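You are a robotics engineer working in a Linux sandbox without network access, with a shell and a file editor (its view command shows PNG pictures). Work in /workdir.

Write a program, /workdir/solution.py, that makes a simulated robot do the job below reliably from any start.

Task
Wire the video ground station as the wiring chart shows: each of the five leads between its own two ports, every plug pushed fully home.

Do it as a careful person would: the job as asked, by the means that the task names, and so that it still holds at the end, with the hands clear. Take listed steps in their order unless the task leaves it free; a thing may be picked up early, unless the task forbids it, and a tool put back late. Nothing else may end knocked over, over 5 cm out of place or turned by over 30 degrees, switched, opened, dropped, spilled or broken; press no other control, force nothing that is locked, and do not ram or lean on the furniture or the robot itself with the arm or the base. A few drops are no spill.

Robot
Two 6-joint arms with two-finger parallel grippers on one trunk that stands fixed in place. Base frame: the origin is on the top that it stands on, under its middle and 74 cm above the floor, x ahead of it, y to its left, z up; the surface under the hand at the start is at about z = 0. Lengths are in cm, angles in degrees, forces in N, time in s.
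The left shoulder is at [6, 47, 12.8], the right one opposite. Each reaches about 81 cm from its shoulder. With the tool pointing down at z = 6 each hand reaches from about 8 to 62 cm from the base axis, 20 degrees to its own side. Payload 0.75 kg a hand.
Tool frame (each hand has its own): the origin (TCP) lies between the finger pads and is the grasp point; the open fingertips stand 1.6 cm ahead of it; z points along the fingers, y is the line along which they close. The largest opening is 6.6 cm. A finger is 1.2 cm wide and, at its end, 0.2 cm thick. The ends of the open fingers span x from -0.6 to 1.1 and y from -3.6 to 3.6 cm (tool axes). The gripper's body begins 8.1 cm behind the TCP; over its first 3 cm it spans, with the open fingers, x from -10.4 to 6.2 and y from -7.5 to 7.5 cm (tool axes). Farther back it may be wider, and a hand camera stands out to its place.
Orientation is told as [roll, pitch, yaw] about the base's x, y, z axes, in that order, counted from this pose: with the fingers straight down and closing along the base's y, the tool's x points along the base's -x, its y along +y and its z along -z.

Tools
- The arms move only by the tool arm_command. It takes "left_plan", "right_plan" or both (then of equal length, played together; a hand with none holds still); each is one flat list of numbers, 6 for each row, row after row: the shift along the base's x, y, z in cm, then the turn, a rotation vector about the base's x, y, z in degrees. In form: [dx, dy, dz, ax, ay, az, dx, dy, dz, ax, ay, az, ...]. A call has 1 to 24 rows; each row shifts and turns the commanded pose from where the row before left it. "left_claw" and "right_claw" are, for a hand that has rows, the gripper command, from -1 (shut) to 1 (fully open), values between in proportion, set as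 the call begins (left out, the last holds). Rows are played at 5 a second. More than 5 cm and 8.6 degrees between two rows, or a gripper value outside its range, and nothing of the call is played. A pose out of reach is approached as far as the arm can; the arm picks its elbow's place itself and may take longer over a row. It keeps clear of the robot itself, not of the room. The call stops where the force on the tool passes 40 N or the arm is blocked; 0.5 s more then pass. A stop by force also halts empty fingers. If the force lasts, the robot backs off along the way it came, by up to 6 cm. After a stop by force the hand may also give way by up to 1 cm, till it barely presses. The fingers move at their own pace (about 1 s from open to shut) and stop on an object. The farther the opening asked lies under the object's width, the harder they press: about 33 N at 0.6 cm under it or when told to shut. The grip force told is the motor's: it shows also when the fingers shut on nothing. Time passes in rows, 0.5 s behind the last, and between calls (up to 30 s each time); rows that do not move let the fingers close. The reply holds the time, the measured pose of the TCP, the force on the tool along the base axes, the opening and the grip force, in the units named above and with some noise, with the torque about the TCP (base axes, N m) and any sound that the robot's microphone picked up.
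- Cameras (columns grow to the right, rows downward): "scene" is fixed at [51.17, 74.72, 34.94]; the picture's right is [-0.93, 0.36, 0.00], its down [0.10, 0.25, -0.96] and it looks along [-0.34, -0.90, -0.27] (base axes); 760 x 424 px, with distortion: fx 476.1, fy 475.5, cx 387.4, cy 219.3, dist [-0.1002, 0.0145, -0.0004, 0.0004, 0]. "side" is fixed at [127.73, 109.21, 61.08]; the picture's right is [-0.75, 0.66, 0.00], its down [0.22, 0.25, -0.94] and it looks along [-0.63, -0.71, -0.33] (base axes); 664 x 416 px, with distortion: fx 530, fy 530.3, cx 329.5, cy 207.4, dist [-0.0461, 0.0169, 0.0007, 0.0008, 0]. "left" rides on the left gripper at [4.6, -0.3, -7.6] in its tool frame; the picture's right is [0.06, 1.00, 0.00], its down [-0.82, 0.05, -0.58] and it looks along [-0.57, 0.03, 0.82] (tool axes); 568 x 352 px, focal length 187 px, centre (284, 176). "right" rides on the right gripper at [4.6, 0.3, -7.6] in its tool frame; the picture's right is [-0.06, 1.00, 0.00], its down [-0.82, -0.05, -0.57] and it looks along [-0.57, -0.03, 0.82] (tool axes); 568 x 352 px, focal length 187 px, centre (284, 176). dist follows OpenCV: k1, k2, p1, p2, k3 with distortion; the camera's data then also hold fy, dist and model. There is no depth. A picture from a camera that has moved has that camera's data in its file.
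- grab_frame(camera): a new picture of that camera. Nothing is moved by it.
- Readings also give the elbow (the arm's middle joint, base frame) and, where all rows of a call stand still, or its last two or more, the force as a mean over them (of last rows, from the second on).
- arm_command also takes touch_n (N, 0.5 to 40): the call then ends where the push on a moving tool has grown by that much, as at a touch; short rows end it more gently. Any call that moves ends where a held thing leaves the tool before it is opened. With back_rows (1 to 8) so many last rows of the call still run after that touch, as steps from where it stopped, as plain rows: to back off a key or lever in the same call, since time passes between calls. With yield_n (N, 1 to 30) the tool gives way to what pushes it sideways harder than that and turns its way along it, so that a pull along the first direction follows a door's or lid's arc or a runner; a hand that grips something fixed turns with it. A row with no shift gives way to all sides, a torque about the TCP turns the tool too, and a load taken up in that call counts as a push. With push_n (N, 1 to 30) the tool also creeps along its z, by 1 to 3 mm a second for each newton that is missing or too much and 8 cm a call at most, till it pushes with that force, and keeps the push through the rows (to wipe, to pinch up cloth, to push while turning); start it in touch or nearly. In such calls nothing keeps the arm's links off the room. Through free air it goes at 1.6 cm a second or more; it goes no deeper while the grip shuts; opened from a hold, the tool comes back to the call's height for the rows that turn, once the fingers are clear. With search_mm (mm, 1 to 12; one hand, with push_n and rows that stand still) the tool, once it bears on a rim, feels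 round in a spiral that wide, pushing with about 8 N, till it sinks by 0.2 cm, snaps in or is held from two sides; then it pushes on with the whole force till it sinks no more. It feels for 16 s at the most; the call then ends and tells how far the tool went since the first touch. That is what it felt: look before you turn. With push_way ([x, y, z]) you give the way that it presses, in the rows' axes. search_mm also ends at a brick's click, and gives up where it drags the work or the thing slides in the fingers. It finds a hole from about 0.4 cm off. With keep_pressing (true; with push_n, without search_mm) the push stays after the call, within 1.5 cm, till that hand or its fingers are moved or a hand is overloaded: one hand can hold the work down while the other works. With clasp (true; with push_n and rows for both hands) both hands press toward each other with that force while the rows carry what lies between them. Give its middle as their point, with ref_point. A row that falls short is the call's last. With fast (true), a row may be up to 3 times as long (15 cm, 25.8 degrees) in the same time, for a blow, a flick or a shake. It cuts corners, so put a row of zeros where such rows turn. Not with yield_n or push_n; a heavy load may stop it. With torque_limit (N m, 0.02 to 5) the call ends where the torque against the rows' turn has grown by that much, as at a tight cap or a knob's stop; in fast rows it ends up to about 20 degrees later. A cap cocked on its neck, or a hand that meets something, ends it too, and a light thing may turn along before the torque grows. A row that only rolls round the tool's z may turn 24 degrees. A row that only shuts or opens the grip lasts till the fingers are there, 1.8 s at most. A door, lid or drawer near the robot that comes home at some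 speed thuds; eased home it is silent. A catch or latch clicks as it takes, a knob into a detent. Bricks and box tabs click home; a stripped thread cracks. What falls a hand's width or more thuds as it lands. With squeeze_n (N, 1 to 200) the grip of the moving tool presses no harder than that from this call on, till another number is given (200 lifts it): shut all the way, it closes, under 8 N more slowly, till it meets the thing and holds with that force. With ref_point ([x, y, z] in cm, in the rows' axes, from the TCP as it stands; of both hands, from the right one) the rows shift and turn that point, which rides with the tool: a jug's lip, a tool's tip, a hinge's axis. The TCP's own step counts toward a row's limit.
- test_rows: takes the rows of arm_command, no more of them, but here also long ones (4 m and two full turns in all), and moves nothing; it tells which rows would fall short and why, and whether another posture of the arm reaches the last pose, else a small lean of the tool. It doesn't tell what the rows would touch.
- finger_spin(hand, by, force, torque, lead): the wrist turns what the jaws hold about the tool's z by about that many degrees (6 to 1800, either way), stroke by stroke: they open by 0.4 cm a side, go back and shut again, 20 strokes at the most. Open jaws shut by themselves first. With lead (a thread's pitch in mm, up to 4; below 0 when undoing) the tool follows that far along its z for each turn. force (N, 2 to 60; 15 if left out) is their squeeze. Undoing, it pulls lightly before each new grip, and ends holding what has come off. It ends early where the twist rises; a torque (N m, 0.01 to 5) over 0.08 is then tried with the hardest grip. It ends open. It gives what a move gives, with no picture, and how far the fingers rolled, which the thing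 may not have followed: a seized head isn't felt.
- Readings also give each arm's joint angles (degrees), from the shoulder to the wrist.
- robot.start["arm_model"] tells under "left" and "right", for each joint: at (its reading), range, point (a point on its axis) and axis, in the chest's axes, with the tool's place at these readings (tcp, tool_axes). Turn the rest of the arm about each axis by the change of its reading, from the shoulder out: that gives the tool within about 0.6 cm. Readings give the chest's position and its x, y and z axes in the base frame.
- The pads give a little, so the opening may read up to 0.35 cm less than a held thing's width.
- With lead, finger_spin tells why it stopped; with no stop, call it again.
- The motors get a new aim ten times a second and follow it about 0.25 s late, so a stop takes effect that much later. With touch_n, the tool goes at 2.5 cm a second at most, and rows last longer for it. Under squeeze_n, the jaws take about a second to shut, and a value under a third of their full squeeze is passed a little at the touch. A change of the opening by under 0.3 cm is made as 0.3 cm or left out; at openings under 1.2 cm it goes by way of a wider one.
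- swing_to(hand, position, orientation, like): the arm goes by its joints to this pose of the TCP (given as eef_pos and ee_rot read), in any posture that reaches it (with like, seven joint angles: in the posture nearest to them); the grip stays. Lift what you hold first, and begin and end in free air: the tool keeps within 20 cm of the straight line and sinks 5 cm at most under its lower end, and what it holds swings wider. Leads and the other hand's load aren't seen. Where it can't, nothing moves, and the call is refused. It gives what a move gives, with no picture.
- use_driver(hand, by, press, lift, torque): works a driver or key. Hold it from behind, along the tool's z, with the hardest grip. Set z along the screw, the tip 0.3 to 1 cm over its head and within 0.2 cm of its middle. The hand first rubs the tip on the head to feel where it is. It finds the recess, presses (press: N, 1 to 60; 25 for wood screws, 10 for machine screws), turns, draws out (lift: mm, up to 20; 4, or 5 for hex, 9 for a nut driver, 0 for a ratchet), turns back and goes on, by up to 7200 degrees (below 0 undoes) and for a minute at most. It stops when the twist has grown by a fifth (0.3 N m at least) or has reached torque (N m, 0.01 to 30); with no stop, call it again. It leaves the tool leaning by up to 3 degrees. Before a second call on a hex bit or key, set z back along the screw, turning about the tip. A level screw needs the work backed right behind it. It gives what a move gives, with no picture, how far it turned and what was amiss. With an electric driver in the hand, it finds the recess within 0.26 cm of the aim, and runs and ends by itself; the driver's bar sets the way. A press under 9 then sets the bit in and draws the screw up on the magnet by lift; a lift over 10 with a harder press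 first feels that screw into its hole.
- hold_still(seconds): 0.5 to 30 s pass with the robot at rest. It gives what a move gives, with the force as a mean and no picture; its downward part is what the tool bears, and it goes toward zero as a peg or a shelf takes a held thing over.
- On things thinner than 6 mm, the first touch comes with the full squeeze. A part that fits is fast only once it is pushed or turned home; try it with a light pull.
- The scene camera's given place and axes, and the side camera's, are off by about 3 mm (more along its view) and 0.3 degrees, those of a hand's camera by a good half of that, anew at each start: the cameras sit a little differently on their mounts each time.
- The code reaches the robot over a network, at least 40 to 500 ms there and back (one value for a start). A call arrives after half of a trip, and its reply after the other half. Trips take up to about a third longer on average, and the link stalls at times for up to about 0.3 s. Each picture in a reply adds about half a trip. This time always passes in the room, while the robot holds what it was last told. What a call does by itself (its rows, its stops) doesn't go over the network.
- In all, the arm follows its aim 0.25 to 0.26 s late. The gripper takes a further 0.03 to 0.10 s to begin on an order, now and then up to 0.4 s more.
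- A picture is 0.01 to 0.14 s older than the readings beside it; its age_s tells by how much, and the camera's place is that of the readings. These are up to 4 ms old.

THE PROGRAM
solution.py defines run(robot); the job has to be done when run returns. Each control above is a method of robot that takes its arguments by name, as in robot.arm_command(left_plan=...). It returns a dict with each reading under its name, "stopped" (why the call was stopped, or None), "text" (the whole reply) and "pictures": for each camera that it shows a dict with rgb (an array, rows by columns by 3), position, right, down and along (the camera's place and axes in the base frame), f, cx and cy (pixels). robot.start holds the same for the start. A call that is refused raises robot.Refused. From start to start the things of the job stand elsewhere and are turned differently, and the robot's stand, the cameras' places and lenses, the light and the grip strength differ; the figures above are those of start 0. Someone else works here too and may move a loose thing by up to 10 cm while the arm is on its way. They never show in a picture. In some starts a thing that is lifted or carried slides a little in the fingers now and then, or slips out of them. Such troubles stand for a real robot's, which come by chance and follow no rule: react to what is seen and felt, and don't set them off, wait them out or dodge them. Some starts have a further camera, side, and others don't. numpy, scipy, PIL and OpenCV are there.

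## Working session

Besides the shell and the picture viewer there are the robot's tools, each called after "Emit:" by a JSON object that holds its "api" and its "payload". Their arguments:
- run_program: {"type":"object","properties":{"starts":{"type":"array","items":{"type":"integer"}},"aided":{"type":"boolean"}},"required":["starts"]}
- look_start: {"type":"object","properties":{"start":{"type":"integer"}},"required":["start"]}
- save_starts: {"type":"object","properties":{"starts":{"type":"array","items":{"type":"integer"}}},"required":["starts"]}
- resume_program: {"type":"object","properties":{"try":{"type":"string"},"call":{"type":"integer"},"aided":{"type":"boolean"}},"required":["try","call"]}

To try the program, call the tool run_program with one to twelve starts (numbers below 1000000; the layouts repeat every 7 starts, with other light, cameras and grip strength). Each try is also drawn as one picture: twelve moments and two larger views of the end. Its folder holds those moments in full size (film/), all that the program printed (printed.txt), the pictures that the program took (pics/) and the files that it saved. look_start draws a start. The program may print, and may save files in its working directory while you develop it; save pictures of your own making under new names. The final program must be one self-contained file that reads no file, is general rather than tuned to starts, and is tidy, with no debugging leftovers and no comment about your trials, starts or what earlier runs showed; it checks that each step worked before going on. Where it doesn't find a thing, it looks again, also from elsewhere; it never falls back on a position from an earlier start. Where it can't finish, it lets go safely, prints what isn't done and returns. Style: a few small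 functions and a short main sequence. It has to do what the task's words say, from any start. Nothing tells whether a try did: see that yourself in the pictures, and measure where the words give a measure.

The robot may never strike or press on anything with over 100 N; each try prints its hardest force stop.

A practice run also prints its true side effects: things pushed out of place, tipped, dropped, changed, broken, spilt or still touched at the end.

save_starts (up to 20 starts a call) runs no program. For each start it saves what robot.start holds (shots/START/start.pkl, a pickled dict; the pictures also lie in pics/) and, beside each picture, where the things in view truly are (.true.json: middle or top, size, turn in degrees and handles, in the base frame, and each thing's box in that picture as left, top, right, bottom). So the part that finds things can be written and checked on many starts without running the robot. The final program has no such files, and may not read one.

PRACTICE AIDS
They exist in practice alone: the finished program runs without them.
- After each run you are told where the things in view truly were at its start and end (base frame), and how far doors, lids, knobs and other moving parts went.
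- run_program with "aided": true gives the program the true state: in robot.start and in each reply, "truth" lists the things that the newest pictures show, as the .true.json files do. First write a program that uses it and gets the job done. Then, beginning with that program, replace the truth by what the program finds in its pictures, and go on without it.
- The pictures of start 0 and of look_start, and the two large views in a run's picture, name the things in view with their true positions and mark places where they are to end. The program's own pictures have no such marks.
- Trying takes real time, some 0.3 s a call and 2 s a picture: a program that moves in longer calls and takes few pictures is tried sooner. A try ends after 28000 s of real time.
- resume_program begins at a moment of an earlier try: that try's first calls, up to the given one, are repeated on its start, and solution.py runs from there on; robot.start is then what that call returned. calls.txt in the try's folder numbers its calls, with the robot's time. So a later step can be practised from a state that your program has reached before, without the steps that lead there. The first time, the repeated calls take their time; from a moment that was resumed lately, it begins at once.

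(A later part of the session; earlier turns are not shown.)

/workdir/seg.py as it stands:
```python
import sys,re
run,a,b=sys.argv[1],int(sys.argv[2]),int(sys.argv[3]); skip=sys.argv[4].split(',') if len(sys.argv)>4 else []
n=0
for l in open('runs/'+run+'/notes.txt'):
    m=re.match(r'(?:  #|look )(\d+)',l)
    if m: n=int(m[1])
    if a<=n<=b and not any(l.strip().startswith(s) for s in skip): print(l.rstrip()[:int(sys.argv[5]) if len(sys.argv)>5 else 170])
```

```bash
cd /workdir && cat src/a_vision.py
```

```text
"""Wires the video ground station.

The hand cameras find their true pose from the grid on the cutting mat. In that frame each plug is
picked up, measured in the fingers, lined up with its port and pushed home. Lengths are in cm.
"""
from collections import namedtuple

import cv2
import numpy as np
from scipy import ndimage, optimize
from scipy.spatial.transform import Rotation

X, Y, Z = np.eye(3)
CELL = 5.0              # pitch of the mat's grid
CLEAR_ROWS = 135        # rows of a hand picture that the fingers leave free
BODY, RELIEF = 2.8, 1.0  # lengths of a plug's body and of its strain relief

Lead = namedtuple("Lead", "width height corner pin hues purity ports")
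LEADS = {   # as the chart shows, in an order that lays no finished lead over plugs still to come
    "white": Lead(1.8, 1.1, 0.3, 0.9, None, 0.2, ("recorder 5 V", "hub 5 V")),
    "red": Lead(1.33, 1.33, 0.665, 1.0, (-9, 10), 0.4, ("monitor 12 V", "hub 12 V")),
    "blue": Lead(2.1, 1.2, 0.3, 0.9, (203, 240), 0.47, ("monitor VIDEO", "recorder OUT")),
    "yellow": Lead(1.33, 1.33, 0.665, 1.4, (38, 70), 0.33, ("recorder IN", "receiver VIDEO")),
    "green": Lead(1.33, 1.33, 0.665, 1.0, (108, 162), 0.24, ("hub 9 V", "receiver 9 V")),
}
HDMI, USB, BARREL, JACK = (1.6, 0.65, 0.02), (1.36, 0.61, 0.02), (0.72, 0.72, 0.36), (0.52, 0.52, 0.26)
PANEL = {   # the station's front: each port's distance from the middle of the row, and its rim
    "monitor VIDEO": (-23.4, HDMI), "monitor 12 V": (-18.4, BARREL),
    "recorder OUT": (-11.6, HDMI), "recorder 5 V": (-7.2, USB), "recorder IN": (-3.1, JACK),
    "hub 12 V": (1.7, BARREL), "hub 5 V": (5.9, USB), "hub 9 V": (10.1, BARREL),
    "receiver VIDEO": (15.0, JACK), "receiver AUDIO": (19.2, JACK), "receiver 9 V": (23.4, BARREL),
}


class Trouble(Exception):
    """A step did not work out."""


# ---------------------------------------------------------------- geometry

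def turn(vector):
    return Rotation.from_rotvec(vector).as_matrix()


def turn_of(matrix):
    return Rotation.from_matrix(matrix).as_rotvec()


def about(axis, degrees):
    return turn(axis * np.radians(degrees))


def bearing(direction):
    return np.degrees(np.arctan2(direction[1], direction[0]))


def wrapped(value, period=360):
    return (value + period / 2) % period - period / 2


def ramp(value, zero, one):
    return np.clip((value - zero) / (one - zero), 0, 1)


class Pose(namedtuple("Pose", "R p")):
    def __matmul__(self, other):
        return Pose(self.R @ other.R, self(other.p))

    def __call__(self, points):
        return np.asarray(points, float) @ self.R.T + self.p

    def inverse(self):
        return Pose(self.R.T, -self.R.T @ self.p)

    def shifted(self, by):
        return Pose(self.R, self.p + by)

    def nudged(self, by):
        """Turned by by[:3] and shifted by by[3:], both in its own axes."""
        return self @ Pose(turn(by[:3]), np.asarray(by[3:], float))


def ahead(distance):
    return Pose(np.eye(3), distance * X)


def ring(x, width, height, corner, count=24):
    """Points on a rounded rectangle across the x axis."""
    a = (np.arange(count) + 0.5) * 2 * np.pi / count
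    c, s = np.cos(a), np.sin(a)
    return np.c_[np.full(count, x), np.sign(c) * (width / 2 - corner) + corner * c,
                 np.sign(s) * (height / 2 - corner) + corner * s]


class View:
    """A hand camera's picture and the pose it was taken from."""

    def __init__(self, picture):
        self.rgb = picture["rgb"].astype(np.float32)
        self.f = picture["f"]
        self.middle = np.array([picture["cx"], picture["cy"]]) - 0.5
        axes = np.array([picture["right"], picture["down"], picture["along"]]).T
        self.pose = Pose(turn(turn_of(axes)), np.array(picture["position"], float))
        top = cv2.blur(self.rgb[:CLEAR_ROWS], (5, 5)).reshape(-1, 3)
        colour = np.ptp(top, axis=1) / (top.max(1) + 10)
        self.grey = np.median(top[colour <= max(0.2, np.quantile(colour, 0.2))], axis=0) + 1

    def pixels(self, points):
        q = (np.asarray(points, float) - self.pose.p) @ self.pose.R
        return self.middle + self.f * q[..., :2] / np.maximum(q[..., 2:], 0.1)

    def sample(self, image, points):
        return lookup(image, self.pixels(points))


def lookup(image, pixels):
    pixels = pixels.astype(np.float32)
    return cv2.remap(image, pixels[..., 0], pixels[..., 1], cv2.INTER_LINEAR)


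# ---------------------------------------------------------------- the camera's true pose, from the mat

def line_filter(angle):
    y, x = np.mgrid[-10:11, -10:11]
    s = (x * np.cos(angle) + y * np.sin(angle)) / 1.15
    t = (y * np.cos(angle) - x * np.sin(angle)) / 4.0
    bell = np.exp(-(s ** 2 + t ** 2) / 2)
    kernel = bell * (np.average(s ** 2, weights=bell) - s ** 2)
    return (kernel / np.linalg.norm(kernel)).astype(np.float32)


LINE_FILTERS = [line_filter(k * np.pi / 24) for k in range(24)]


def grid_marks(view):
    """Points on thin bright lines of the mat: their rays, their normals in the picture, their weights."""
    rgb = view.rgb[:CLEAR_ROWS + 10]
    tone = np.sqrt(rgb.mean(2) + 10)
    response = np.array([cv2.filter2D(tone, -1, k) for k in LINE_FILTERS])
    soft, smooth = cv2.GaussianBlur(rgb, (0, 0), 1), cv2.GaussianBlur(tone, (0, 0), 1)
    soft /= view.grey
    plain = ndimage.maximum_filter(np.ptp(soft, axis=2) / (soft.max(2) + 0.1), 7) < 0.27
    plain &= ndimage.maximum_filter(smooth, 7) < 1.25 * ndimage.minimum_filter(smooth, 7)
    plain &= soft.mean(2) > 0.3
    plain[:4] = plain[-10:] = plain[:, :4] = plain[:, -4:] = False
    noise = 1.48 * np.median(np.abs(response[::6, plain])) if plain.any() else 1
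    v, u = np.nonzero(plain & (response.max(0) > 4 * noise))
    k = response[:, v, u].argmax(0)
    best = response[k, v, u]

    def peak(before, after):
        return 0.5 * (before - after) / np.minimum(before - 2 * best + after, -1e-6)

    angle = (k + peak(response[k - 1, v, u], response[(k + 1) % 24, v, u])) * np.pi / 24
    normal = np.c_[np.cos(angle), np.sin(angle)]
    step = np.where(np.abs(normal[:, :1]) > np.abs(normal[:, 1:]), [1, 0], [0, 1])
    before, after = (response[k, v + s * step[:, 1], u + s * step[:, 0]] for s in (-1, 1))
    pixel = np.c_[u, v] + peak(before, after)[:, None] * step
    crest = (best > before) & (best >= after)
    rays = np.c_[(pixel - view.middle) / view.f, np.ones(len(pixel))]
    return rays[crest], normal[crest], np.minimum(best[crest] / noise / 10, 1)


def skews(marks, R):
    """For each mark, its angle to the likelier set of grid lines, and the axis on which those are spaced."""
    rays, normal, _ = marks
    planes = np.array([np.cross(rays, R.T @ along) for along in (Y, X)])
    skew = (planes[..., 0] * normal[:, 1] - planes[..., 1] * normal[:, 0]) / np.linalg.norm(planes[..., :2], axis=2)
    axis = np.abs(skew).argmin(0)
    return np.choose(axis, skew), axis


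def on_mat(marks, pose):
    rays = marks[0] @ pose.R.T
    return rays, pose.p + rays * (pose.p[2] / np.maximum(-rays[:, 2], 0.05))[:, None]


def fit_grid(marks, pose, grid, f, scales):
    """Pulls the marks onto the nearest grid lines; gives the support found and the pose."""
    each = np.arange(len(marks[0]))
    for scale in scales:
        skew, axis = skews(marks, pose.R)
        rays, line = on_mat(marks, pose)
        line[each, axis] -= wrapped(line[each, axis] - grid[axis], CELL)
        line[:, 2] = 0
        along = np.eye(3)[1 - axis]
        plane = np.cross(line - pose.p, along)
        gain = f / np.linalg.norm((plane @ pose.R)[:, :2], axis=1)
        miss = (plane * rays).sum(1) * gain
        slope = np.c_[np.cross(rays, plane), np.cross(rays, along)].T * gain
        weight = marks[2] * np.exp(-0.5 * (skew / (0.06 + 0.008 * scale)) ** 2) / (1 + (miss / scale) ** 2) ** 2
        damping = scale ** 2 * np.diag([1000, 1000, 1000, 3, 3, 3])
        step = -np.linalg.solve((slope * weight) @ slope.T + damping, (slope * weight) @ miss)
        pose = Pose(turn(step[:3]) @ pose.R, pose.p + step[3:])
    return min(weight.sum(), 8 * weight[axis == 0].sum(), 4 * weight[axis == 1].sum()), pose


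def locate(view, grid):
    """Corrects the view's pose if enough of the mat shows. With no grid given, its lines lie where they are seen."""
    marks = grid_marks(view)
    doubt, count = ([0.05] * 3 + [2, 2, 0.8], 120) if grid is None else ([0.04] * 3 + [0.6] * 3, 24)
    lines = np.zeros(2) if grid is None else grid
    starts = [Pose(turn(e[:3]) @ view.pose.R, view.pose.p + e[3:])
              for e in np.r_[np.zeros((1, 6)), np.random.default_rng(0).normal(size=(count, 6)) * doubt]]
    few = [part[::len(part) // 600 + 1] for part in marks]
    fits = [fit_grid(few, start, lines, view.f, (12, 10, 8, 6, 4, 3, 2, 1.5, 1)) for start in starts]
    support, pose = fit_grid(marks, max(fits, key=lambda fit: fit[0])[1], lines, view.f, (1.5, 1, 1) + (0.7,) * 5)
    view.support, view.supports = support, (round(support), round(marks[2].sum()), sum(f[0] > 0.9 * max(g[0] for g in fits) for f in fits))  #DBG
    if support < 300:
        if grid is None:
            raise Trouble("the mat's grid is not made out")
        return grid
    slip = (pose.p - view.pose.p)[:2]
    kept = 0 * slip if grid is None else wrapped(slip, CELL)
    view.pose = pose.shifted(np.r_[kept - slip, 0])
    return wrapped(-slip, CELL) if grid is None else grid


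# ---------------------------------------------------------------- the ports

def rim_points(width, height, corner):
    """Five points on each of a port's four sides, for three loops: on its bright rim, inside and outside."""
    loops = []
    for grow in (0, -0.13, 0.13):
        t = np.linspace(-0.6, 0.6, 5)
        side = np.c_[np.cos(t), np.sin(t)] if corner > 0.1 else np.c_[np.ones(5), t]
        sides = np.array([side @ about(Z, a)[:2, :2] for a in (0, 90, 180, 270)]) * [width / 2 + grow, height / 2 + grow]
        loops.append(np.insert(sides, 0, 0, axis=2))
    return np.array(loops)


PORT_RIMS = np.array([rim_points(*rim) + at * Y for at, rim in PANEL.values()])


def rough_panel(views, tones, step=0.08):
    """Sweeps an upright plane through the room till rims show on it at the panel's spacing."""
    xs = np.arange(7, min(view.pose.p[0] for view in views) - 7, 0.1)
    y, z = np.meshgrid(np.arange(-36, 36, step), np.arange(1, 7, step))
    taps = {rim: np.round(rim_points(*rim)[:, :, ::2, :0:-1] / step).astype(int) for _, rim in PANEL.values()}
    votes = np.zeros((len(xs), *y.shape), np.float32)
    for x, layer in zip(xs, votes):
        for view, tone in zip(views, tones):
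            face = np.pad(lookup(tone, 3 * view.pixels(np.dstack([x + 0 * y, y, z])) + 1), 14) / 3
            hits = {}
            for rim, loops in taps.items():
                on, inside, outside = (np.array([sum(face[14 + i:i - 14, 14 + j:j - 14] for i, j in side)
                                                 for side in loop]) for loop in loops)
                hits[rim] = ramp(on.min(0) - inside.mean(0) - np.ptp(outside, axis=0) / 2, 0, 0.3)
            layer += sum(np.roll(hits[rim], -round(at / step), 1) for at, rim in PANEL.values())
    best, k = votes.max(), np.unravel_index(votes.argmax(), votes.shape)
    votes[tuple(slice(max(i - 8, 0), i + 9) for i in k)] = 0
    note("votes", best, votes.max())  #DBG
    if best < 1.4 * votes.max() + 1:
        raise Trouble("the ports are not made out")
    return np.array([xs[k[0]], y[k[1:]], z[k[1:]]])


def find_ports(views):
    """Fits the row of rims to the views; gives, by name, the pose in which a plug enters each port."""
    tones = [np.log(cv2.resize(v.rgb.mean(2), None, fx=3, fy=3, interpolation=cv2.INTER_CUBIC).clip(0) + 20)
             for v in views]

    def contrast(place):
        points = Pose(about(Z, place[3]), place[:3])(PORT_RIMS).reshape(1, -1, 3)
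        tone = np.array([lookup(t, 3 * v.pixels(points) + 1) for v, t in zip(views, tones)])
        on, inside, outside = np.moveaxis(tone.reshape(len(views), *PORT_RIMS.shape[:-1]).mean(4), 2, 0)
        return (on - (inside + outside) / 2).clip(-0.5, 0.5).mean(2), (on - inside).min(2) > 0.03

    place = np.r_[rough_panel(views, tones), 0]
    for size in (1, 0.3):
        seen = contrast(place)[1]
        simplex = place + size * np.r_[np.zeros((1, 4)), np.diag([0.1, 0.05, 0.05, 0.3])]
        place = optimize.minimize(lambda q: -contrast(q)[0][seen].sum(), place, method="Nelder-Mead",
                                  options={"initial_simplex": simplex, "xatol": 0.002}).x
    note("panel", place, contrast(place)[1].sum(0))  #DBG
    panel = Pose(about(Z, place[3]), place[:3])
    return {name: panel @ Pose(about(Z, 180), at * Y) for name, (at, _) in PANEL.items()}


# ---------------------------------------------------------------- the plugs

def solids(lead):
    """A plug's body, strain relief and first bit of cord; x points to its tip."""
    back = -BODY / 2
    return [np.r_[ring(-back, *lead[:3]), ring(back, *lead[:3])],
            np.r_[ring(back, 0.9, 0.9, 0.45), ring(back - RELIEF, 0.6, 0.6, 0.3)],
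            np.r_[ring(back - RELIEF, 0.44, 0.44, 0.22), ring(back - RELIEF - 0.5, 0.44, 0.44, 0.22)]]


SOLIDS = {lead: solids(lead) for lead in LEADS.values()}


def tint(view, lead):
    """How much each pixel has the lead's colour: about 1 more on the lead than on the mat beside it."""
    hue, purity, value = cv2.split(cv2.cvtColor(cv2.GaussianBlur(view.rgb, (0, 0), 0.6) / view.grey, cv2.COLOR_RGB2HSV))
    if lead.hues is None:
        return np.log2(value + 0.15) * 1.2 - 0.3 - 2 * ramp(purity - lead.purity, 0.05, 0.2) * ramp(value, 0.3, 0.6)
    beyond = np.abs(wrapped(hue - sum(lead.hues) / 2)) - (lead.hues[1] - lead.hues[0]) / 2
    like = ramp(beyond, 6, 0) * ramp(purity - lead.purity, -0.1, 0.1) * ramp(value, 0.1, 0.2)
    chroma = like * purity * value
    return like * ramp(chroma / (ndimage.maximum_filter(cv2.GaussianBlur(chroma, (0, 0), 1), 5) + 1e-3), 0.2, 0.55)


def outline(view, lead, pose):
    """Points of the plug (in its own frame) on its silhouette, and the outward normals in the picture."""
    hulls = []
    for solid in SOLIDS[lead]:
        pixel = view.pixels(pose(solid))
        order = cv2.convexHull(pixel.astype(np.float32), returnPoints=False)[:, 0]
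        side = pixel[np.roll(order, -1)] - pixel[order]
        length = np.linalg.norm(side, axis=1) + 1e-9
        hulls.append((solid[order], pixel[order], side[:, ::-1] * [1, -1] / length[:, None], length))
    points, normals = [], []
    for hull in hulls[:2]:
        corners, _, normal, length = hull
        run = np.r_[0, np.cumsum(length)]
        at = np.arange(0, run[-1], max(1.5, run[-1] / 150))
        loop = np.array([np.interp(at, run, np.r_[c, c[0]]) for c in corners.T]).T
        pixel = view.pixels(pose(loop))
        free = np.all([(pixel @ h[2].T - (h[1] * h[2]).sum(1)).max(1) > 1 for h in hulls if h is not hull], axis=0)
        points.append(loop[free])
        normals.append(normal[np.searchsorted(run, at, "right") - 1][free])
    return np.vstack(points), np.vstack(normals)


def across(image, pixels, normals, offsets):
    return lookup(image, pixels[:, None] + np.asarray(offsets)[None, :, None] * normals[:, None])


def overlap(view, mask, lead, pose, reach=2.5):
    """How well the lead's colour fills the plug's silhouette and ends at it, 1 at best."""
    points, normals = outline(view, lead, pose)
    if len(points) < 8:
        return 0.0
    inside, outside = across(mask, view.pixels(pose(points)), normals, [-reach, reach]).T
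    return (inside - outside).clip(-1, 1).mean()


def fit_plug(view, mask, lead, guess, spread):
    """Fits the plug's silhouette to the picture's edges; spread tells how far the guess may be off."""
    pose, prior = guess, np.diag(1 / np.square(spread))
    for reach in (5, 4, 3, 2, 2, 2, 2):
        points, normals = outline(view, lead, pose)
        if len(points) < 8:
            return pose, 0.0
        pixels = view.pixels(pose(points))
        t = np.arange(-reach, reach + 0.1, 0.25)
        edge = np.linalg.norm(across(view.rgb, pixels, normals, t + 0.75) - across(view.rgb, pixels, normals, t - 0.75), axis=2)
        inside = np.minimum(across(mask, pixels, normals, t - 1.75), across(mask, pixels, normals, t - 3))
        edge *= ramp(inside - across(mask, pixels, normals, t + 2), 0, 0.5)
        strongest = edge.max(1) + 1e-6
        near = (edge / strongest[:, None] - 0.6).clip(0) * (np.abs(t - t[edge.argmax(1)][:, None]) < 1.6) + 1e-9
        miss = near @ t / near.sum(1)
        slope = np.array([((view.pixels(pose.nudged(e)(points)) - pixels) * normals).sum(1) for e in 1e-3 * np.eye(6)]) / 1e-3
        weight = ramp(strongest, 0, 25) / (1 + (miss / (0.4 * reach)) ** 2) ** 2
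        off = guess.inverse() @ pose
        pull = (slope * weight) @ miss - prior @ np.r_[turn_of(off.R), off.p]
        pose = pose.nudged(np.linalg.solve((slope * weight) @ slope.T + prior, pull))
    return pose, overlap(view, mask, lead, pose, 1.5)


LYING = (0.005, 0.01, 0.5, 0.5, 0.5, 0.01)  # doubt of a plug's roll, pitch, yaw (rad) and x, y, z: flat on the mat
LOOSE = (0.01, 0.2, 0.2, 0.5, 0.5, 0.5)      # and where it need not lie flat


def find_plugs(view, lead, front):
    """The poses of the lead's plugs that lie on the table in front of the station."""
    mask, level = tint(view, lead), lead.height / 2
    mask[CLEAR_ROWS + 40:] = 0
    y, x = np.meshgrid(view.pose.p[1] + np.arange(-28, 28, 0.1), np.arange(front + 1.5, 46, 0.1))
    top = view.sample(mask, np.dstack([x, y, level + 0 * x])) > 0.5
    top = ndimage.binary_closing(ndimage.binary_opening(top), iterations=4)     # bridges a cord that lies across
    bulk = cv2.GaussianBlur(ndimage.distance_transform_edt(top) * 0.1, (0, 0), 4)
    peaks = np.argwhere((bulk == ndimage.maximum_filter(bulk, 19)) & (bulk > 0.25))
    found = []
    for i, j in sorted(peaks, key=lambda k: -bulk[tuple(k)])[:8]:
        poses = [Pose(about(Z, a), np.array([x[i, j], y[i, j], level])).nudged([0, 0, 0, along, aside, 0])
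                 for a in range(0, 360, 12) for along in (-0.6, 0.1, 0.8) for aside in (-0.35, 0, 0.35)]
        poses.sort(key=lambda pose: -overlap(view, mask, lead, pose, 3.5))
        fits = [fit_plug(view, mask, lead, pose.nudged([0, 0, a, 0, 0, 0]), LYING) for pose in poses[:3] for a in (0, np.pi)]
        pose, match = max(fits, key=lambda fit: fit[1])
        note("cand", pose.p, bearing(pose.R[:, 0]) % 360, [round(float(match), 2), round(float(max([f[1] for f in fits if f[0].R[:, 0] @ pose.R[:, 0] < 0] + [0])), 2)])  #DBG
        if match > 0.55 and all(np.linalg.norm(pose.p - other.p) > 1.2 for other in found):
            found.append(pose)
    return found
```

```bash
cd /workdir && ls; ls src old; cat leans.py; python leans.py 008_start7 008_start10 2>&1 | head -80
```

```text
base0.py
build.sh
dev.py
jm.py
jm2.py
jm3.py
jm4.py
jm5.py
leans.py
loc.py
mont.py
off.py
old
pic.py
pics
pl.py
plt.py
plug.py
runs
seg.py
shots
snaps.py
solution.py
src
start0
t1.py
t10.py
t11.py
t12.py
t13.py
t14.py
t15.py
t16.py
t17.py
t18.py
t19.py
t2.py
t3.py
t4.py
t5.py
t6.py
t7.py
t8.py
t9.py
v
views.pkl
old:
b_motion_007.py
c_job_007.py

src:
a_vision.py
b_motion.py
c_job.py
dbg.py
x1.py
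import re,sys,numpy as np
np.set_printoptions(precision=2,suppress=True,linewidth=200,floatmode='fixed')
def vecs(l): return [np.array(v.replace(',',' ').split(),float) for v in re.findall(r'\[([-\d\.\s,e]+)\]',l)]
for run in sys.argv[1:]:
    L=open('runs/'+run+'/notes.txt').read().split('\n'); job='';cur=[];hand='';n=0;n0=0;ft='';strokes=0
    print('==',run)
    for i,l in enumerate(L):
        if l.startswith('JOB'): job=' '.join(l.split()[1:4])
        m=re.match(r'  #(\d+) t=\d+ (\w)',l)
        if m: n=int(m[1]); hand=m[2]
        if l.startswith('miss'): strokes+=1
        if l.startswith('lean '):
            if not cur: n0=n
            cur.append(vecs(l))
        if l.startswith('find_tip'): ft=l
        if l.startswith('leaned'):
            P=np.array([c[0] for c in cur]); v=vecs(l); k=np.argmax(P[:,0]>-0.08)
            if v[0][0]>P[0][0] or v[0][0]>-0.3:
                d=[x for x in L[i:i+6] if x.startswith('depth')]
                print(f"{job:22s}{hand} #{n0} s{strokes} n={len(cur):2d} in{P[k][1:]} end{v[0]} F{v[1].round(0).astype(int)} {l.split(']')[2][:16]} {vecs(d[0])[0] if d else ''} {ft[ft.index('TRUE')+5:] if 'TRUE' in ft else ''}")
            cur=[];strokes=0
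        if l.startswith('PRINT'): print('     ',l[:130])
== 008_start7
white hub 5           l #56 s6 n=15 in[0.02 0.04] end[0.35 0.06 0.34] F[ 2 -5  2]  22 False stoppe [ 0.15 -0.05  0.02] d=[-0.03 -0.05 -0.  ] yaw 180.0 pitch 0
white hub 5           l #82 s6 n=11 in[-0.02 -0.00] end[ 0.11 -0.21  0.21] F[15 -1 -4]  16 False None [ 0.01 -0.27  0.17] d=[-0.07 -0.09 -0.  ] yaw 180.0 pitch 1
white hub 5           l #106 s8 n=12 in[-0.01  0.02] end[ 0.14 -0.33  0.26] F[14  4 -6]  16 False None [ 0.00 -0.42  0.43] d=[-0.08 -0.03  0.06] yaw 180.0 pitch 0
white hub 5           l #130 s7 n=11 in[-0.05 -0.00] end[ 0.17 -0.26  0.14] F[15  0 -6]  16 False None [-0.01 -0.43 -0.03] d=[-0.1  -0.06  0.04] yaw 180.0 pitch 0
      PRINT white lead, hub 5 V: the plug does not go in
white recorder 5      r #191 s5 n=20 in[-0.01 -0.03] end[ 1.81 -0.03  1.16] F[ 0 -1  1]  22 False stoppe  d=[-0.2  -0.04  0.41] yaw 179.0 pitch 3
      PRINT white lead, recorder 5 V: the plug has shifted in the fingers
white hub 5           l #260 s6 n=15 in[ 0.00 -0.03] end[0.61 0.09 0.28] F[ 2 -5  2]  22 False stoppe [ 0.42 -0.02  0.04] d=[-0.01  0.01  0.05] yaw 181.0 pitch 1
white hub 5           l #288 s7 n=11 in[0.02 0.02] end[ 0.19 -0.05  0.38] F[12  0 -6]  16 False None [ 0.04 -0.11  0.05] d=[-0.11 -0.    0.07] yaw 180.0 pitch 0
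white hub 5           l #312 s8 n=11 in[-0.04 -0.08] end[ 0.13 -0.28  0.20] F[14  3 -6]  16 False None [-0.00 -0.33  0.31] d=[-0.08 -0.07  0.08] yaw 180.0 pitch 0
white hub 5           l #335 s7 n=15 in[ 0.04 -0.01] end[0.55 0.15 0.37] F[ 3 -6  1]  22 False stoppe [ 0.35 -0.01  0.01] d=[-0.04 -0.06  0.14] yaw 180.0 pitch 1
      PRINT white lead, hub 5 V: the plug does not go in
white recorder 5      r #409 s7 n=17 in[0.04 0.03] end[0.48 0.06 0.40] F[ 1 -3  0]  24 False stoppe [0.26 0.02 0.01] d=[ 0.01 -0.07 -0.02] yaw 180.0 pitch 0
white recorder 5      r #431 s2 n=15 in[-0.03 -0.12] end[ 0.25  0.21 -0.19] F[ 0 -2  1]  24 False stoppe [ 0.04  0.27 -0.28] d=[-0.11 -0.03  0.11] yaw 179.0 pitch 1
white recorder 5      r #460 s7 n=16 in[0.00 0.00] end[ 0.55 -0.02  0.37] F[2 1 1]  22 False stoppe [0.19 0.03 0.02] d=[-0.09 -0.03  0.1 ] yaw 180.0 pitch 1
white recorder 5      r #488 s6 n=16 in[-0.08  0.06] end[ 0.47 -0.06  0.30] F[2 1 1]  24 False stoppe [0.24 0.03 0.03] d=[-0.16 -0.08  0.18] yaw 180.0 pitch 1
      PRINT white lead, recorder 5 V: the plug does not go in
white recorder 5      r #557 s5 n=17 in[-0.03  0.08] end[0.63 0.05 0.29] F[-1 -2 -2]  24 False stoppe [0.45 0.00 0.02] d=[-0.01 -0.02 -0.01] yaw 180.0 pitch 0
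white recorder 5      r #588 s8 n=17 in[ 0.05 -0.01] end[ 0.57 -0.01  0.42] F[-1 -2  1]  22 False stoppe [0.26 0.02 0.02] d=[-0.08 -0.01  0.03] yaw 181.0 pitch 1
white recorder 5      r #617 s7 n=16 in[0.04 0.04] end[ 0.57 -0.01  0.47] F[1 0 1]  22 False stoppe [0.21 0.01 0.03] d=[-0.09 -0.09  0.15] yaw 181.0 pitch 2
white recorder 5      r #643 s5 n=16 in[-0.03 -0.08] end[ 0.84 -0.04  0.55] F[0 1 0]  22 False stoppe [0.28 0.07 1.65] d=[-0.1  -0.1   0.29] yaw 182.0 pitch 2
      PRINT white lead, recorder 5 V: the plug does not go in
white recorder 5      r #710 s6 n=16 in[-0.01 -0.00] end[0.62 0.08 0.35] F[ 0 -1 -2]  24 False stoppe [ 0.42  0.00 -0.01] d=[-0.03 -0.    0.02] yaw 180.0 pitch 0
white recorder 5      r #736 s5 n=17 in[-0.06 -0.00] end[ 0.48 -0.02  0.37] F[2 1 0]  24 False stoppe [0.26 0.03 0.01] d=[-0.1  -0.08  0.04] yaw 180.0 pitch 1
white recorder 5      r #766 s8 n=17 in[0.02 0.06] end[0.72 0.01 0.78] F[2 1 2]  22 False stoppe [0.26 0.20 1.45] d=[-0.09 -0.06  0.12] yaw 181.0 pitch 1
white recorder 5      r #797 s7 n=18 in[-0.03 -0.03] end[1.76 0.23 0.53] F[-1 -3 -1]  24 False stoppe  d=[-0.3  -0.03  0.28] yaw 179.0 pitch 20
      PRINT white lead, recorder 5 V: the plug has shifted in the fingers
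white recorder 5      r #856 s5 n=16 in[-0.03 -0.02] end[0.59 0.08 0.26] F[-1 -2  0]  24 False stoppe [0.39 0.01 0.03] d=[-0.07 -0.04 -0.  ] yaw 180.0 pitch 2
== 008_start10
white hub 5           l #58 s8 n=11 in[0.03 0.07] end[ 0.01 -0.07  0.25] F[17 -1 -3]  16 False None [ 0.03 -0.40  0.37] d=[-0.07 -0.06  0.03] yaw 180.0 pitch 0
white hub 5           l #83 s9 n=11 in[-0.06  0.00] end[ 0.03 -0.07  0.22] F[14  4 -5]  16 False None [ 0.03 -0.33  0.29] d=[-0.07 -0.   -0.03] yaw 180.0 pitch 0
white hub 5           l #110 s12 n=11 in[0.04 0.07] end[-0.01 -0.13  0.29] F[16 -2 -1]  16 False None [ 0.02 -0.35  0.51] d=[-0.08 -0.09  0.03] yaw 180.0 pitch 1
white hub 5           l #134 s8 n=11 in[0.02 0.04] end[ 0.02 -0.18  0.30] F[17 -3 -2]  16 False None [ 0.04 -0.49  0.23] d=[-0.07 -0.03  0.04] yaw 180.0 pitch 1
      PRINT white lead, hub 5 V: the plug does not go in
white recorder 5      r #197 s7 n=17 in[-0.05 -0.00] end[1.16 0.15 0.13] F[25  9 -3]  22 True None  d=[ 0.01 -0.04 -0.02] yaw 180.0 pitch 1
white hub 5           l #249 s6 n=11 in[ 0.09 -0.03] end[ 0.03 -0.12  0.17] F[19 -8 -4]  16 False None [ 0.04 -0.35  0.21] d=[-0.06 -0.05 -0.01] yaw 180.0 pitch 0
white hub 5           l #270 s6 n=11 in[0.03 0.04] end[ 0.03 -0.07  0.09] F[18 -7 -5]  16 False None [ 0.04 -0.36  0.16] d=[-0.05 -0.03 -0.01] yaw 180.0 pitch 0
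white hub 5           l #293 s7 n=11 in[0.03 0.04] end[ 0.03 -0.13  0.24] F[15  2 -4]  16 False None [ 0.04 -0.43  0.44] d=[-0.04 -0.09  0.01] yaw 181.0 pitch 0
white hub 5           l #315 s7 n=11 in[-0.05  0.00] end[ 0.02 -0.09  0.18] F[14  1 -6]  16 False None [ 0.04 -0.42  0.12] d=[-0.03 -0.05 -0.02] yaw 181.0 pitch 0
      PRINT white lead, hub 5 V: the plug does not go in
white hub 5           l #380 s9 n=11 in[ 0.02 -0.06] end[ 0.02 -0.15  0.16] F[18 -8 -4]  16 False None [ 0.00 -0.39  0.20] d=[ 0.   -0.05 -0.02] yaw 180.0 pitch 0
white hub 5           l #402 s6 n=11 in[0.02 0.04] end[ 0.01 -0.08  0.14] F[16  0 -6]  16 False None [ 0.02 -0.38  0.23] d=[ 0.01 -0.04  0.01] yaw 180.0 pitch 0
white hub 5           l #428 s9 n=11 in[-0.06  0.02] end[-0.00  0.01  0.15] F[15 -1 -6]  16 False None [ 0.02 -0.32  0.36] d=[ 0.03  0.01 -0.01] yaw 180.0 pitch 0
white hub 5           l #452 s9 n=11 in[-0.11 -0.02] end[-0.00 -0.07  0.19] F[18 -4 -6]  16 False None [ 0.02 -0.44  0.12] d=[-0.06 -0.08  0.04] yaw 179.0 pitch 0
      PRINT white lead, hub 5 V: the plug does not go in
white hub 5           l #509 s7 n=11 in[ 0.03 -0.06] end[ 0.04 -0.08  0.10] F[17 -4 -5]  16 False None [ 0.04 -0.36  0.17] d=[-0.06 -0.07  0.  ] yaw 180.0 pitch 0
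white hub 5           l #532 s8 n=11 in[0.05 0.08] end[ 0.03 -0.09  0.11] F[17 -5 -4]  16 False None [ 0.05 -0.37  0.17] d=[0.01 0.   0.05] yaw 180.0 pitch 0
white hub 5           l #556 s8 n=11 in[0.08 0.06] end[ 0.01 -0.11  0.21] F[16 -2 -4]  16 False None [ 0.04 -0.40  0.44] d=[-0.01 -0.07  0.03] yaw 180.0 pitch 1
white hub 5           l #582 s10 n=12 in[-0.03 -0.05] end[ 0.01 -0.01  0.19] F[17 -1 -3]  16 False None [ 0.05 -0.18  0.02] d=[-0.08 -0.08 -0.04] yaw 180.0 pitch 0
      PRINT white lead, hub 5 V: the plug does not go in
white hub 5           l #641 s6 n=11 in[-0.01  0.03] end[ 0.01 -0.12  0.17] F[20 -8 -2]  16 False None [ 0.03 -0.43  0.22] d=[ 0.01 -0.05  0.04] yaw 180.0 pitch 0
white hub 5           l #665 s9 n=11 in[0.06 0.10] end[ 0.00 -0.17  0.32] F[12  4 -4]  16 False None [ 0.00 -0.29  0.40] d=[-0.05 -0.02  0.06] yaw 179.0 pitch 0
white hub 5           l #687 s7 n=11 in[-0.09 -0.09] end[ 0.03 -0.07  0.09] F[16 -4 -6]  16 False None [ 0.03 -0.35  0.29] d=[-0.06  0.    0.06] yaw 179.0 pitch 0
white hub 5           l #710 s8 n=11 in[-0.07  0.08] end[0.04 0.02 0.14] F[16 -3 -6]  16 False None [ 0.04 -0.30  0.04] d=[-0.05 -0.02 -0.01] yaw 179.0 pitch 0
      PRINT white lead, hub 5 V: the plug does not go in
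white hub 5           l #770 s7 n=11 in[0.01 0.07] end[ 0.00 -0.06  0.13] F[15 -2 -5]  16 False None [ 0.02 -0.36  0.22] d=[-0.07 -0.06 -0.01] yaw 180.0 pitch 0
white hub 5           l #793 s7 n=11 in[0.04 0.07] end[-0.00 -0.04  0.17] F[16 -2 -1]  16 False None [ 0.02 -0.35  0.23] d=[ 0.   -0.02 -0.03] yaw 180.0 pitch 0
white hub 5           l #816 s8 n=11 in[ 0.01 -0.01] end[-0.03 -0.12  0.16] F[16 -2 -4]  16 False None [ 0.02 -0.48  0.39] d=[-0.01 -0.05  0.06] yaw 180.0 pitch 0
white hub 5           l #839 s8 n=11 in[-0.01  0.02] end[ 0.02 -0.10  0.16] F[15  2 -6]  16 False None [ 0.03 -0.36  0.06] d=[ 0.02 -0.02 -0.03] yaw 180.0 pitch 0
      PRINT white lead, hub 5 V: the plug does not go in
```

```bash
cd /workdir && sed -n '/^def line_up/,/^def set_down/p' old/c_job_007.py; nproc; free -g
```

```text
def line_up(hand, tip, port):
    """Brings the tip before the port, always by the same stroke, so that the joints' friction repeats."""
    for _ in range(8):
        if np.abs((port.inverse() @ hand.pose @ tip).p - [-0.5, 0, 0]).dot([0.2, 1, 1]) < 0.11:
            return
        hand.move(*(port @ ahead(-gap) @ tip.inverse() for gap in (2, 0.5)), pace=0.5, rest=1)


def lean_on(hand, tip, port, step, enough):
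    """Pushes or pulls in small steps, keeping the plug straight, till enough(depth, load); then eases off."""
    start, sent, idle = hand.pose, hand.sent, hand.force
    for _ in range(45):
        at = port.inverse() @ hand.pose @ tip
        load = abs((hand.force - idle) @ port.R[:, 0])
        note("lean", at.p, np.degrees(turn_of(at.R)), hand.force - idle)  #DBG
        if enough(at.p[0], load) or load > 26 or hand.stopped:
            break
        aside = at.p[1:] - at.p[1:].clip(-0.03, 0.03)
        hand.move(port @ Pose(np.eye(3), at.p + np.r_[step, -aside]) @ tip.inverse(), rest=1)
    if not hand.stopped:
        hand.play([(step_between(start, hand.pose) - hand.sent + sent) / 5] * 5 + [STILL])
    return (port.inverse() @ hand.pose @ tip).p[0]


def insert(hand, lead, grip, port):
    """Carries the held plug to the port and pushes it home."""
    def enough(depth, load):
        return depth > lead.pin - 0.12 and load > 14 or depth > lead.pin + 0.2 or depth < 0.1 and load > 10

    hand.move(*hand.over(port @ ahead(-3 - lead.pin - BODY / 2) @ grip.plug.inverse(), 7.5), pace=1.5, rest=1)
    for miss in ((0, 0), (0, 0), (0, 0.1), (0, -0.1)):
        aim = port.nudged([0, 0, 0, 0, *miss])
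        for _ in range(2):
            tip = find_tip(hand, lead, grip)
            if not hand.clears(port @ ahead(lead.pin) @ tip.inverse()):
                raise Trouble("the plug has shifted in the fingers")
            line_up(hand, tip, aim)
        lean_on(hand, tip, aim, 0.3, enough)
        tip = find_tip(hand, lead, grip)
        note("depth", (port.inverse() @ hand.pose @ tip).p)  #DBG
        if (port.inverse() @ hand.pose @ tip).p[0] > lead.pin - 0.14:
            return
        lean_on(hand, tip, aim, -0.3, lambda depth, load: depth < -0.5)
    raise Trouble("the plug does not go home")


def set_down(hand, lead, place, hold):
2
               total        used        free      shared  buff/cache   available
Mem:               3           0           3           0           0           3
Swap:              0           0           0
```

```bash
cd /workdir && python seg.py 008_start7 52 74 'cand,look,test' 200 | cut -c1-220; cat jm5.py; cat src/x1.py | head -50
```

```text
  #52 t=87 l 10x [-2.85 -0.02 -0.03  0.42 -0.26  0.16] p=[15.95, 6.57, 4.06] r=[-6.1, -32.0, -176.2] F=[4.2, -7.2, -2.5] o=1.65 w=-123.2
miss [-0.21  0.02 -0.95] [ 1.23  0.89 -0.36]
  #53 t=90 l 9x [ 0.13  0.03  0.93 -1.23 -0.89  0.36] p=[16.14, 6.68, 5.04] r=[-4.5, -31.2, -176.4] F=[4.8, -7.3, -1.0] o=1.65 w=-123.0
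miss [ 0.    0.07 -0.  ] [-0.1   0.06  0.3 ]
find_tip [0.96 0.96 0.96 0.96 0.96] [-0.01  0.    0.07] [-0.24 -1.41  0.05] [15.79  5.49  3.6 ] hd 180.4 pitch 0.1 TRUE d=[-0.03 -0.05 -0.  ] yaw 180.0 pitch 0
miss [ 0.11  0.17 -0.01] [-0.06 -0.07  0.39]
  #55 t=93 l 9x [-0.07 -0.14  0.    0.06  0.07 -0.39] p=[16.06, 6.49, 5.07] r=[-4.6, -31.2, -176.7] F=[4.5, -7.4, -2.5] o=1.65 w=-123.0
miss [-0.12 -0.14  0.07] [-0.02  0.04 -0.02]
  #56 t=96 l 9x [ 0.08  0.1  -0.05  0.02 -0.04  0.02] p=[16.1, 6.58, 5.04] r=[-4.6, -31.2, -176.7] F=[4.3, -7.4, -2.9] o=1.65 w=-123.2
miss [-0.08 -0.05  0.04] [-0.02  0.04 -0.02]
lean [-0.42  0.05  0.04] [ 0.02 -0.04 -0.02] [ 4.3 -7.4 -2.9] 0
  #57 t=97 l 2x [-0.25  0.04 -0.03  0.02 -0.03  0.01] p=[15.84, 6.61, 5.04] r=[-4.5, -31.2, -176.8] F=[4.2, -7.7, -2.8] o=1.65 w=-123.0
lean [-0.16  0.02  0.04] [ 0.11 -0.04 -0.07] [ 4.2 -7.7 -2.8] 0
  #58 t=98 l 2x [-0.25  0.02 -0.03  0.08 -0.03  0.05] p=[15.55, 6.61, 5.04] r=[-4.8, -31.1, -176.5] F=[3.3, -5.2, -2.6] o=1.65 w=-122.6
lean [0.13 0.02 0.04] [-0.15  0.04  0.09] [ 3.3 -5.2 -2.6] 0
  #59 t=99 l 2x [-0.25  0.   -0.   -0.1   0.03 -0.06] p=[15.51, 6.63, 5.05] r=[-4.8, -31.0, -176.4] F=[4.5, -8.0, -1.2] o=1.65 w=-122.4
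lean [0.16 0.01 0.04] [-0.15  0.13  0.19] [ 4.5 -8.  -1.2] 0
  #60 t=100 l 2x [-0.58 -0.07  0.01 -0.02  0.39 -0.73] p=[15.49, 6.67, 5.06] r=[-4.5, -30.8, -176.4] F=[4.1, -3.6, -3.5] o=1.65 w=-122.4
lean [ 0.18 -0.02  0.05] [0.1  0.34 0.36] [ 4.1 -3.6 -3.5] 2
  #61 t=101 l 2x [-0.56 -0.08  0.01  0.16  0.53 -0.85] p=[15.48, 6.67, 5.07] r=[-4.3, -30.8, -176.7] F=[4.5, -1.1, -5.6] o=1.65 w=-122.6
lean [ 0.19 -0.02  0.06] [0.26 0.36 0.16] [ 4.5 -1.1 -5.6] 4
  #62 t=102 l 2x [-0.55 -0.07  0.01  0.29  0.54 -0.71] p=[15.48, 6.68, 5.07] r=[-4.3, -30.8, -176.8] F=[7.2, -2.1, -6.1] o=1.65 w=-122.7
lean [ 0.19 -0.04  0.05] [0.26 0.37 0.06] [ 7.2 -2.1 -6.1] 6
  #63 t=104 l 2x [-0.54 -0.06  0.01  0.29  0.55 -0.65] p=[15.47, 6.7, 5.32] r=[-4.7, -31.1, -176.7] F=[7.0, 1.5, -6.7] o=1.65 w=-122.6
lean [ 0.21 -0.07  0.32] [-0.07  0.05 -0.06] [ 7.   1.5 -6.7] 8
  #64 t=105 l 2x [-0.57 -0.04  0.02  0.06  0.33 -0.55] p=[15.47, 6.71, 5.31] r=[-4.7, -31.1, -176.7] F=[13.3, -4.8, -3.6] o=1.65 w=-122.6
lean [ 0.21 -0.08  0.31] [-0.07  0.05 -0.06] [13.3 -4.8 -3.6] 10
  #65 t=106 l 2x [-0.55 -0.03  0.02  0.06  0.33 -0.55] p=[15.47, 6.72, 5.31] r=[-4.7, -31.2, -176.8] F=[11.9, 2.0, -7.8] o=1.65 w=-122.7
lean [ 0.21 -0.1   0.31] [-0.06 -0.04 -0.17] [11.9  2.  -7.8] 12
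  #66 t=107 l 2x [-0.55 -0.02  0.02  0.07  0.26 -0.48] p=[15.46, 6.74, 5.3] r=[-4.7, -31.2, -176.7] F=[14.5, -3.9, -3.7] o=1.65 w=-122.6
lean [ 0.22 -0.11  0.3 ] [-0.06 -0.05 -0.07] [14.5 -3.9 -3.7] 14
  #67 t=108 l 2x [-0.56 -0.02  0.02  0.07  0.26 -0.55] p=[15.45, 6.74, 5.31] r=[-4.7, -31.2, -176.7] F=[15.5, -0.4, -7.3] o=1.65 w=-122.6
lean [ 0.23 -0.11  0.31] [-0.06 -0.05 -0.07] [15.5 -0.4 -7.3] 16
  #68 t=109 l 2x [-0.56 -0.01  0.02  0.07  0.26 -0.55] p=[15.28, 6.69, 5.32] r=[-4.4, -31.4, -177.1] F=[19.9, -7.3, -4.4] o=1.65 w=-122.9
lean [ 0.4  -0.07  0.33] [ 0.2  -0.21 -0.33] [19.9 -7.3 -4.4] 18
  #69 t=110 l 2x [-0.18  0.03  0.01  0.15 -0.17  0.22] p=[15.27, 6.7, 5.32] r=[-4.4, -31.4, -177.2] F=[21.9, -6.6, -1.9] o=1.65 w=-123.0
lean [ 0.41 -0.08  0.33] [ 0.2  -0.21 -0.43] [21.9 -6.6 -1.9] 18
  #70 t=112 l 2x [-0.56  0.01  0.03  0.26  0.12 -0.31] p=[15.27, 6.72, 5.31] r=[-4.8, -31.4, -176.4] F=[22.1, -4.7, -4.1] o=1.65 w=-122.3
lean [ 0.41 -0.08  0.32] [-0.13 -0.27  0.17] [22.1 -4.7 -4.1] 20
  #71 t=113 l 2x [-0.55  0.    0.03  0.01  0.11 -0.71] p=[15.33, 6.59, 5.33] r=[-4.7, -31.4, -176.3] F=[2.5, -5.4, 1.7] o=1.65 w=-122.2 ['stopped in row 2 (left hand): the arm was blocked; the command
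leaned [0.35 0.06 0.34] [ 2.5 -5.4  1.7] 22 False stopped in row 2 (left hand): the arm was blocked; the commanded pose is now the measured one
find_tip [0.96 0.96 0.96 0.96 0.96] [-0.07  0.03 -0.29] [-0.21  6.43  0.98] [14.97  5.39  3.9 ] hd 180.4 pitch -0.2 TRUE d=[-0.06 -0.05  0.  ] yaw 182.0 pitch 7
depth [ 0.15 -0.05  0.02]
lean [ 0.15 -0.05  0.02] [-0.33  6.19  1.34] [ 2.5 -5.4  1.7] 0
  #73 t=115 l 2x [ 0.4  -0.04 -0.17 -0.45  4.37 -0.92] p=[15.59, 6.78, 5.28] r=[-4.6, -35.3, -177.3] F=[-2.5, 5.7, 0.5] o=1.65 w=-125.3
lean [ 0.16 -0.12  0.18] [0.04 2.31 0.12] [-2.5  5.7  0.5] 0
  #74 t=116 l 2x [ 0.58  0.08 -0.09 -0.1   1.33  0.52] p=[16.14, 6.89, 5.18] r=[-4.5, -36.7, -176.9] F=[-2.5, 5.3, 0.4] o=1.65 w=-126.3
lean [-0.36 -0.2   0.15] [0.19 0.89 0.48] [-2.5  5.3  0.4] 2
exec(open('jm.py').read().split("if __name__")[0])
import sys
M,O=track(sys.argv[1],sys.argv[2]); a,b=int(sys.argv[3]),int(sys.argv[4]); prev=None
np.set_printoptions(precision=1,floatmode='fixed',sign=' ')
for o in O:
    qc=o['q']+o['e']
    if a<=o['n']<=b and prev is not None: print(o['n'],'%2d'%len(o['rows']),'q',o['q'],'e',o['e'],'tau',o['tau'],'F',o['F'][:3],'T',o['F'][3:]*10)
    prev=(qc,o['q'])

def err(a,b):
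    return np.r_[a.p-b.p, np.degrees(turn_of(a.R@b.R.T))]
def tr(robot,hand,colour,pose):
    off=np.r_[wrapped(hand.grid-[0.5,2.0],5),0]; lead=LEADS[colour]
    c=pose([(lead.pin-1)/2,0,0])-off
    return f"est {c} hd {bearing(pose.R[:,0])%360-90:.1f} "+_true(robot,colour,c)
def survey(hand):
    hand.move(leaning(180,0,[26,14*hand.sign,13])); hand.look()
    views=[]
    for y in (22,16,10,4,-2):
        hand.move(leaning(180,25,[20,y*hand.sign,9] if y%12!=4 else [17,y*hand.sign,6.5])); views.append(hand.look())
    hand.ports=find_ports(views)
    note('port',hand.ports['hub 5 V'].p-np.r_[hand.grid,0])
HELD=(0.01,0.02,0.05,0.3,0.2,0.03)
def job(robot,hand,colour,port,y0):
    lead=LEADS[colour]; port=hand.ports[port]
    hand.move(leaning(180,15,[24,y0,10])); v=hand.look()
    plugs=find_plugs(v,lead,port.p[0])
    for p in plugs: note('plug',tr(robot,hand,colour,p))
    plug=min(plugs,key=lambda p:abs(p.p[1]-port.p[1]))
    hand.grip(lead.width+1.3)
    for h in (4,1.6):
        hand.move((plug@GRIP.inverse()).shifted(h*Z)); v=hand.look()
        plug,q=fit_plug(v,tint(v,lead),lead,plug,LYING); note('refit',q,tr(robot,hand,colour,plug))
    t=plug@GRIP.inverse(); t.p[2]=2.45
    hand.move(t,step=0.5); f0=hand.force[2]; hand.look()
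    for k in range(9):
        hand.play([np.r_[0,0,-0.12,0,0,0]]); note('down',hand.pose.p[2],hand.force[2]-f0)
        if hand.force[2]-f0>4: break
    hand.play([np.r_[0,0,0.1,0,0,0]])
    hand.grip(0); v=hand.look()
    guess=Pose(about(Z,bearing((hand.pose@GRIP).R[:,0])),plug.p)
    plug,q=fit_plug(v,tint(v,lead),lead,guess,(0.005,0.01,0.1,0.3,0.3,0.01)); note('held',q,tr(robot,hand,colour,plug))
    grip=hand.pose.inverse()@plug; note('grip',err(grip,GRIP))
    tip=grip@Pose(np.eye(3),X*(BODY/2+lead.pin))
    def check():
        v=hand.look(); p,q=fit_plug(v,tint(v,lead),lead,hand.pose@grip,HELD)
        o=(hand.pose@grip).inverse()@p
        note('inhand',q,o.p,np.degrees(turn_of(o.R)),tr(robot,hand,colour,hand.pose@grip))
    hand.move(hand.pose.shifted(5*Z)); check()
    at=lambda d:(port@tip.inverse()).shifted(d*X)
    hand.move(at(4).shifted(3*Z),at(4)); check()
    hand.move(at(2)); check()
    hand.move(at(0.5),step=0.5)
    for k in range(4):
        check(); e=err(hand.pose@tip,port); note('STROKE err',e)
        if np.abs(e[1:3]).max()<0.07: break
        hand.move(at(2),at(0.5),step=0.5)
    first=hand.pose; sent=np.zeros(6); f0=hand.force.copy()
```

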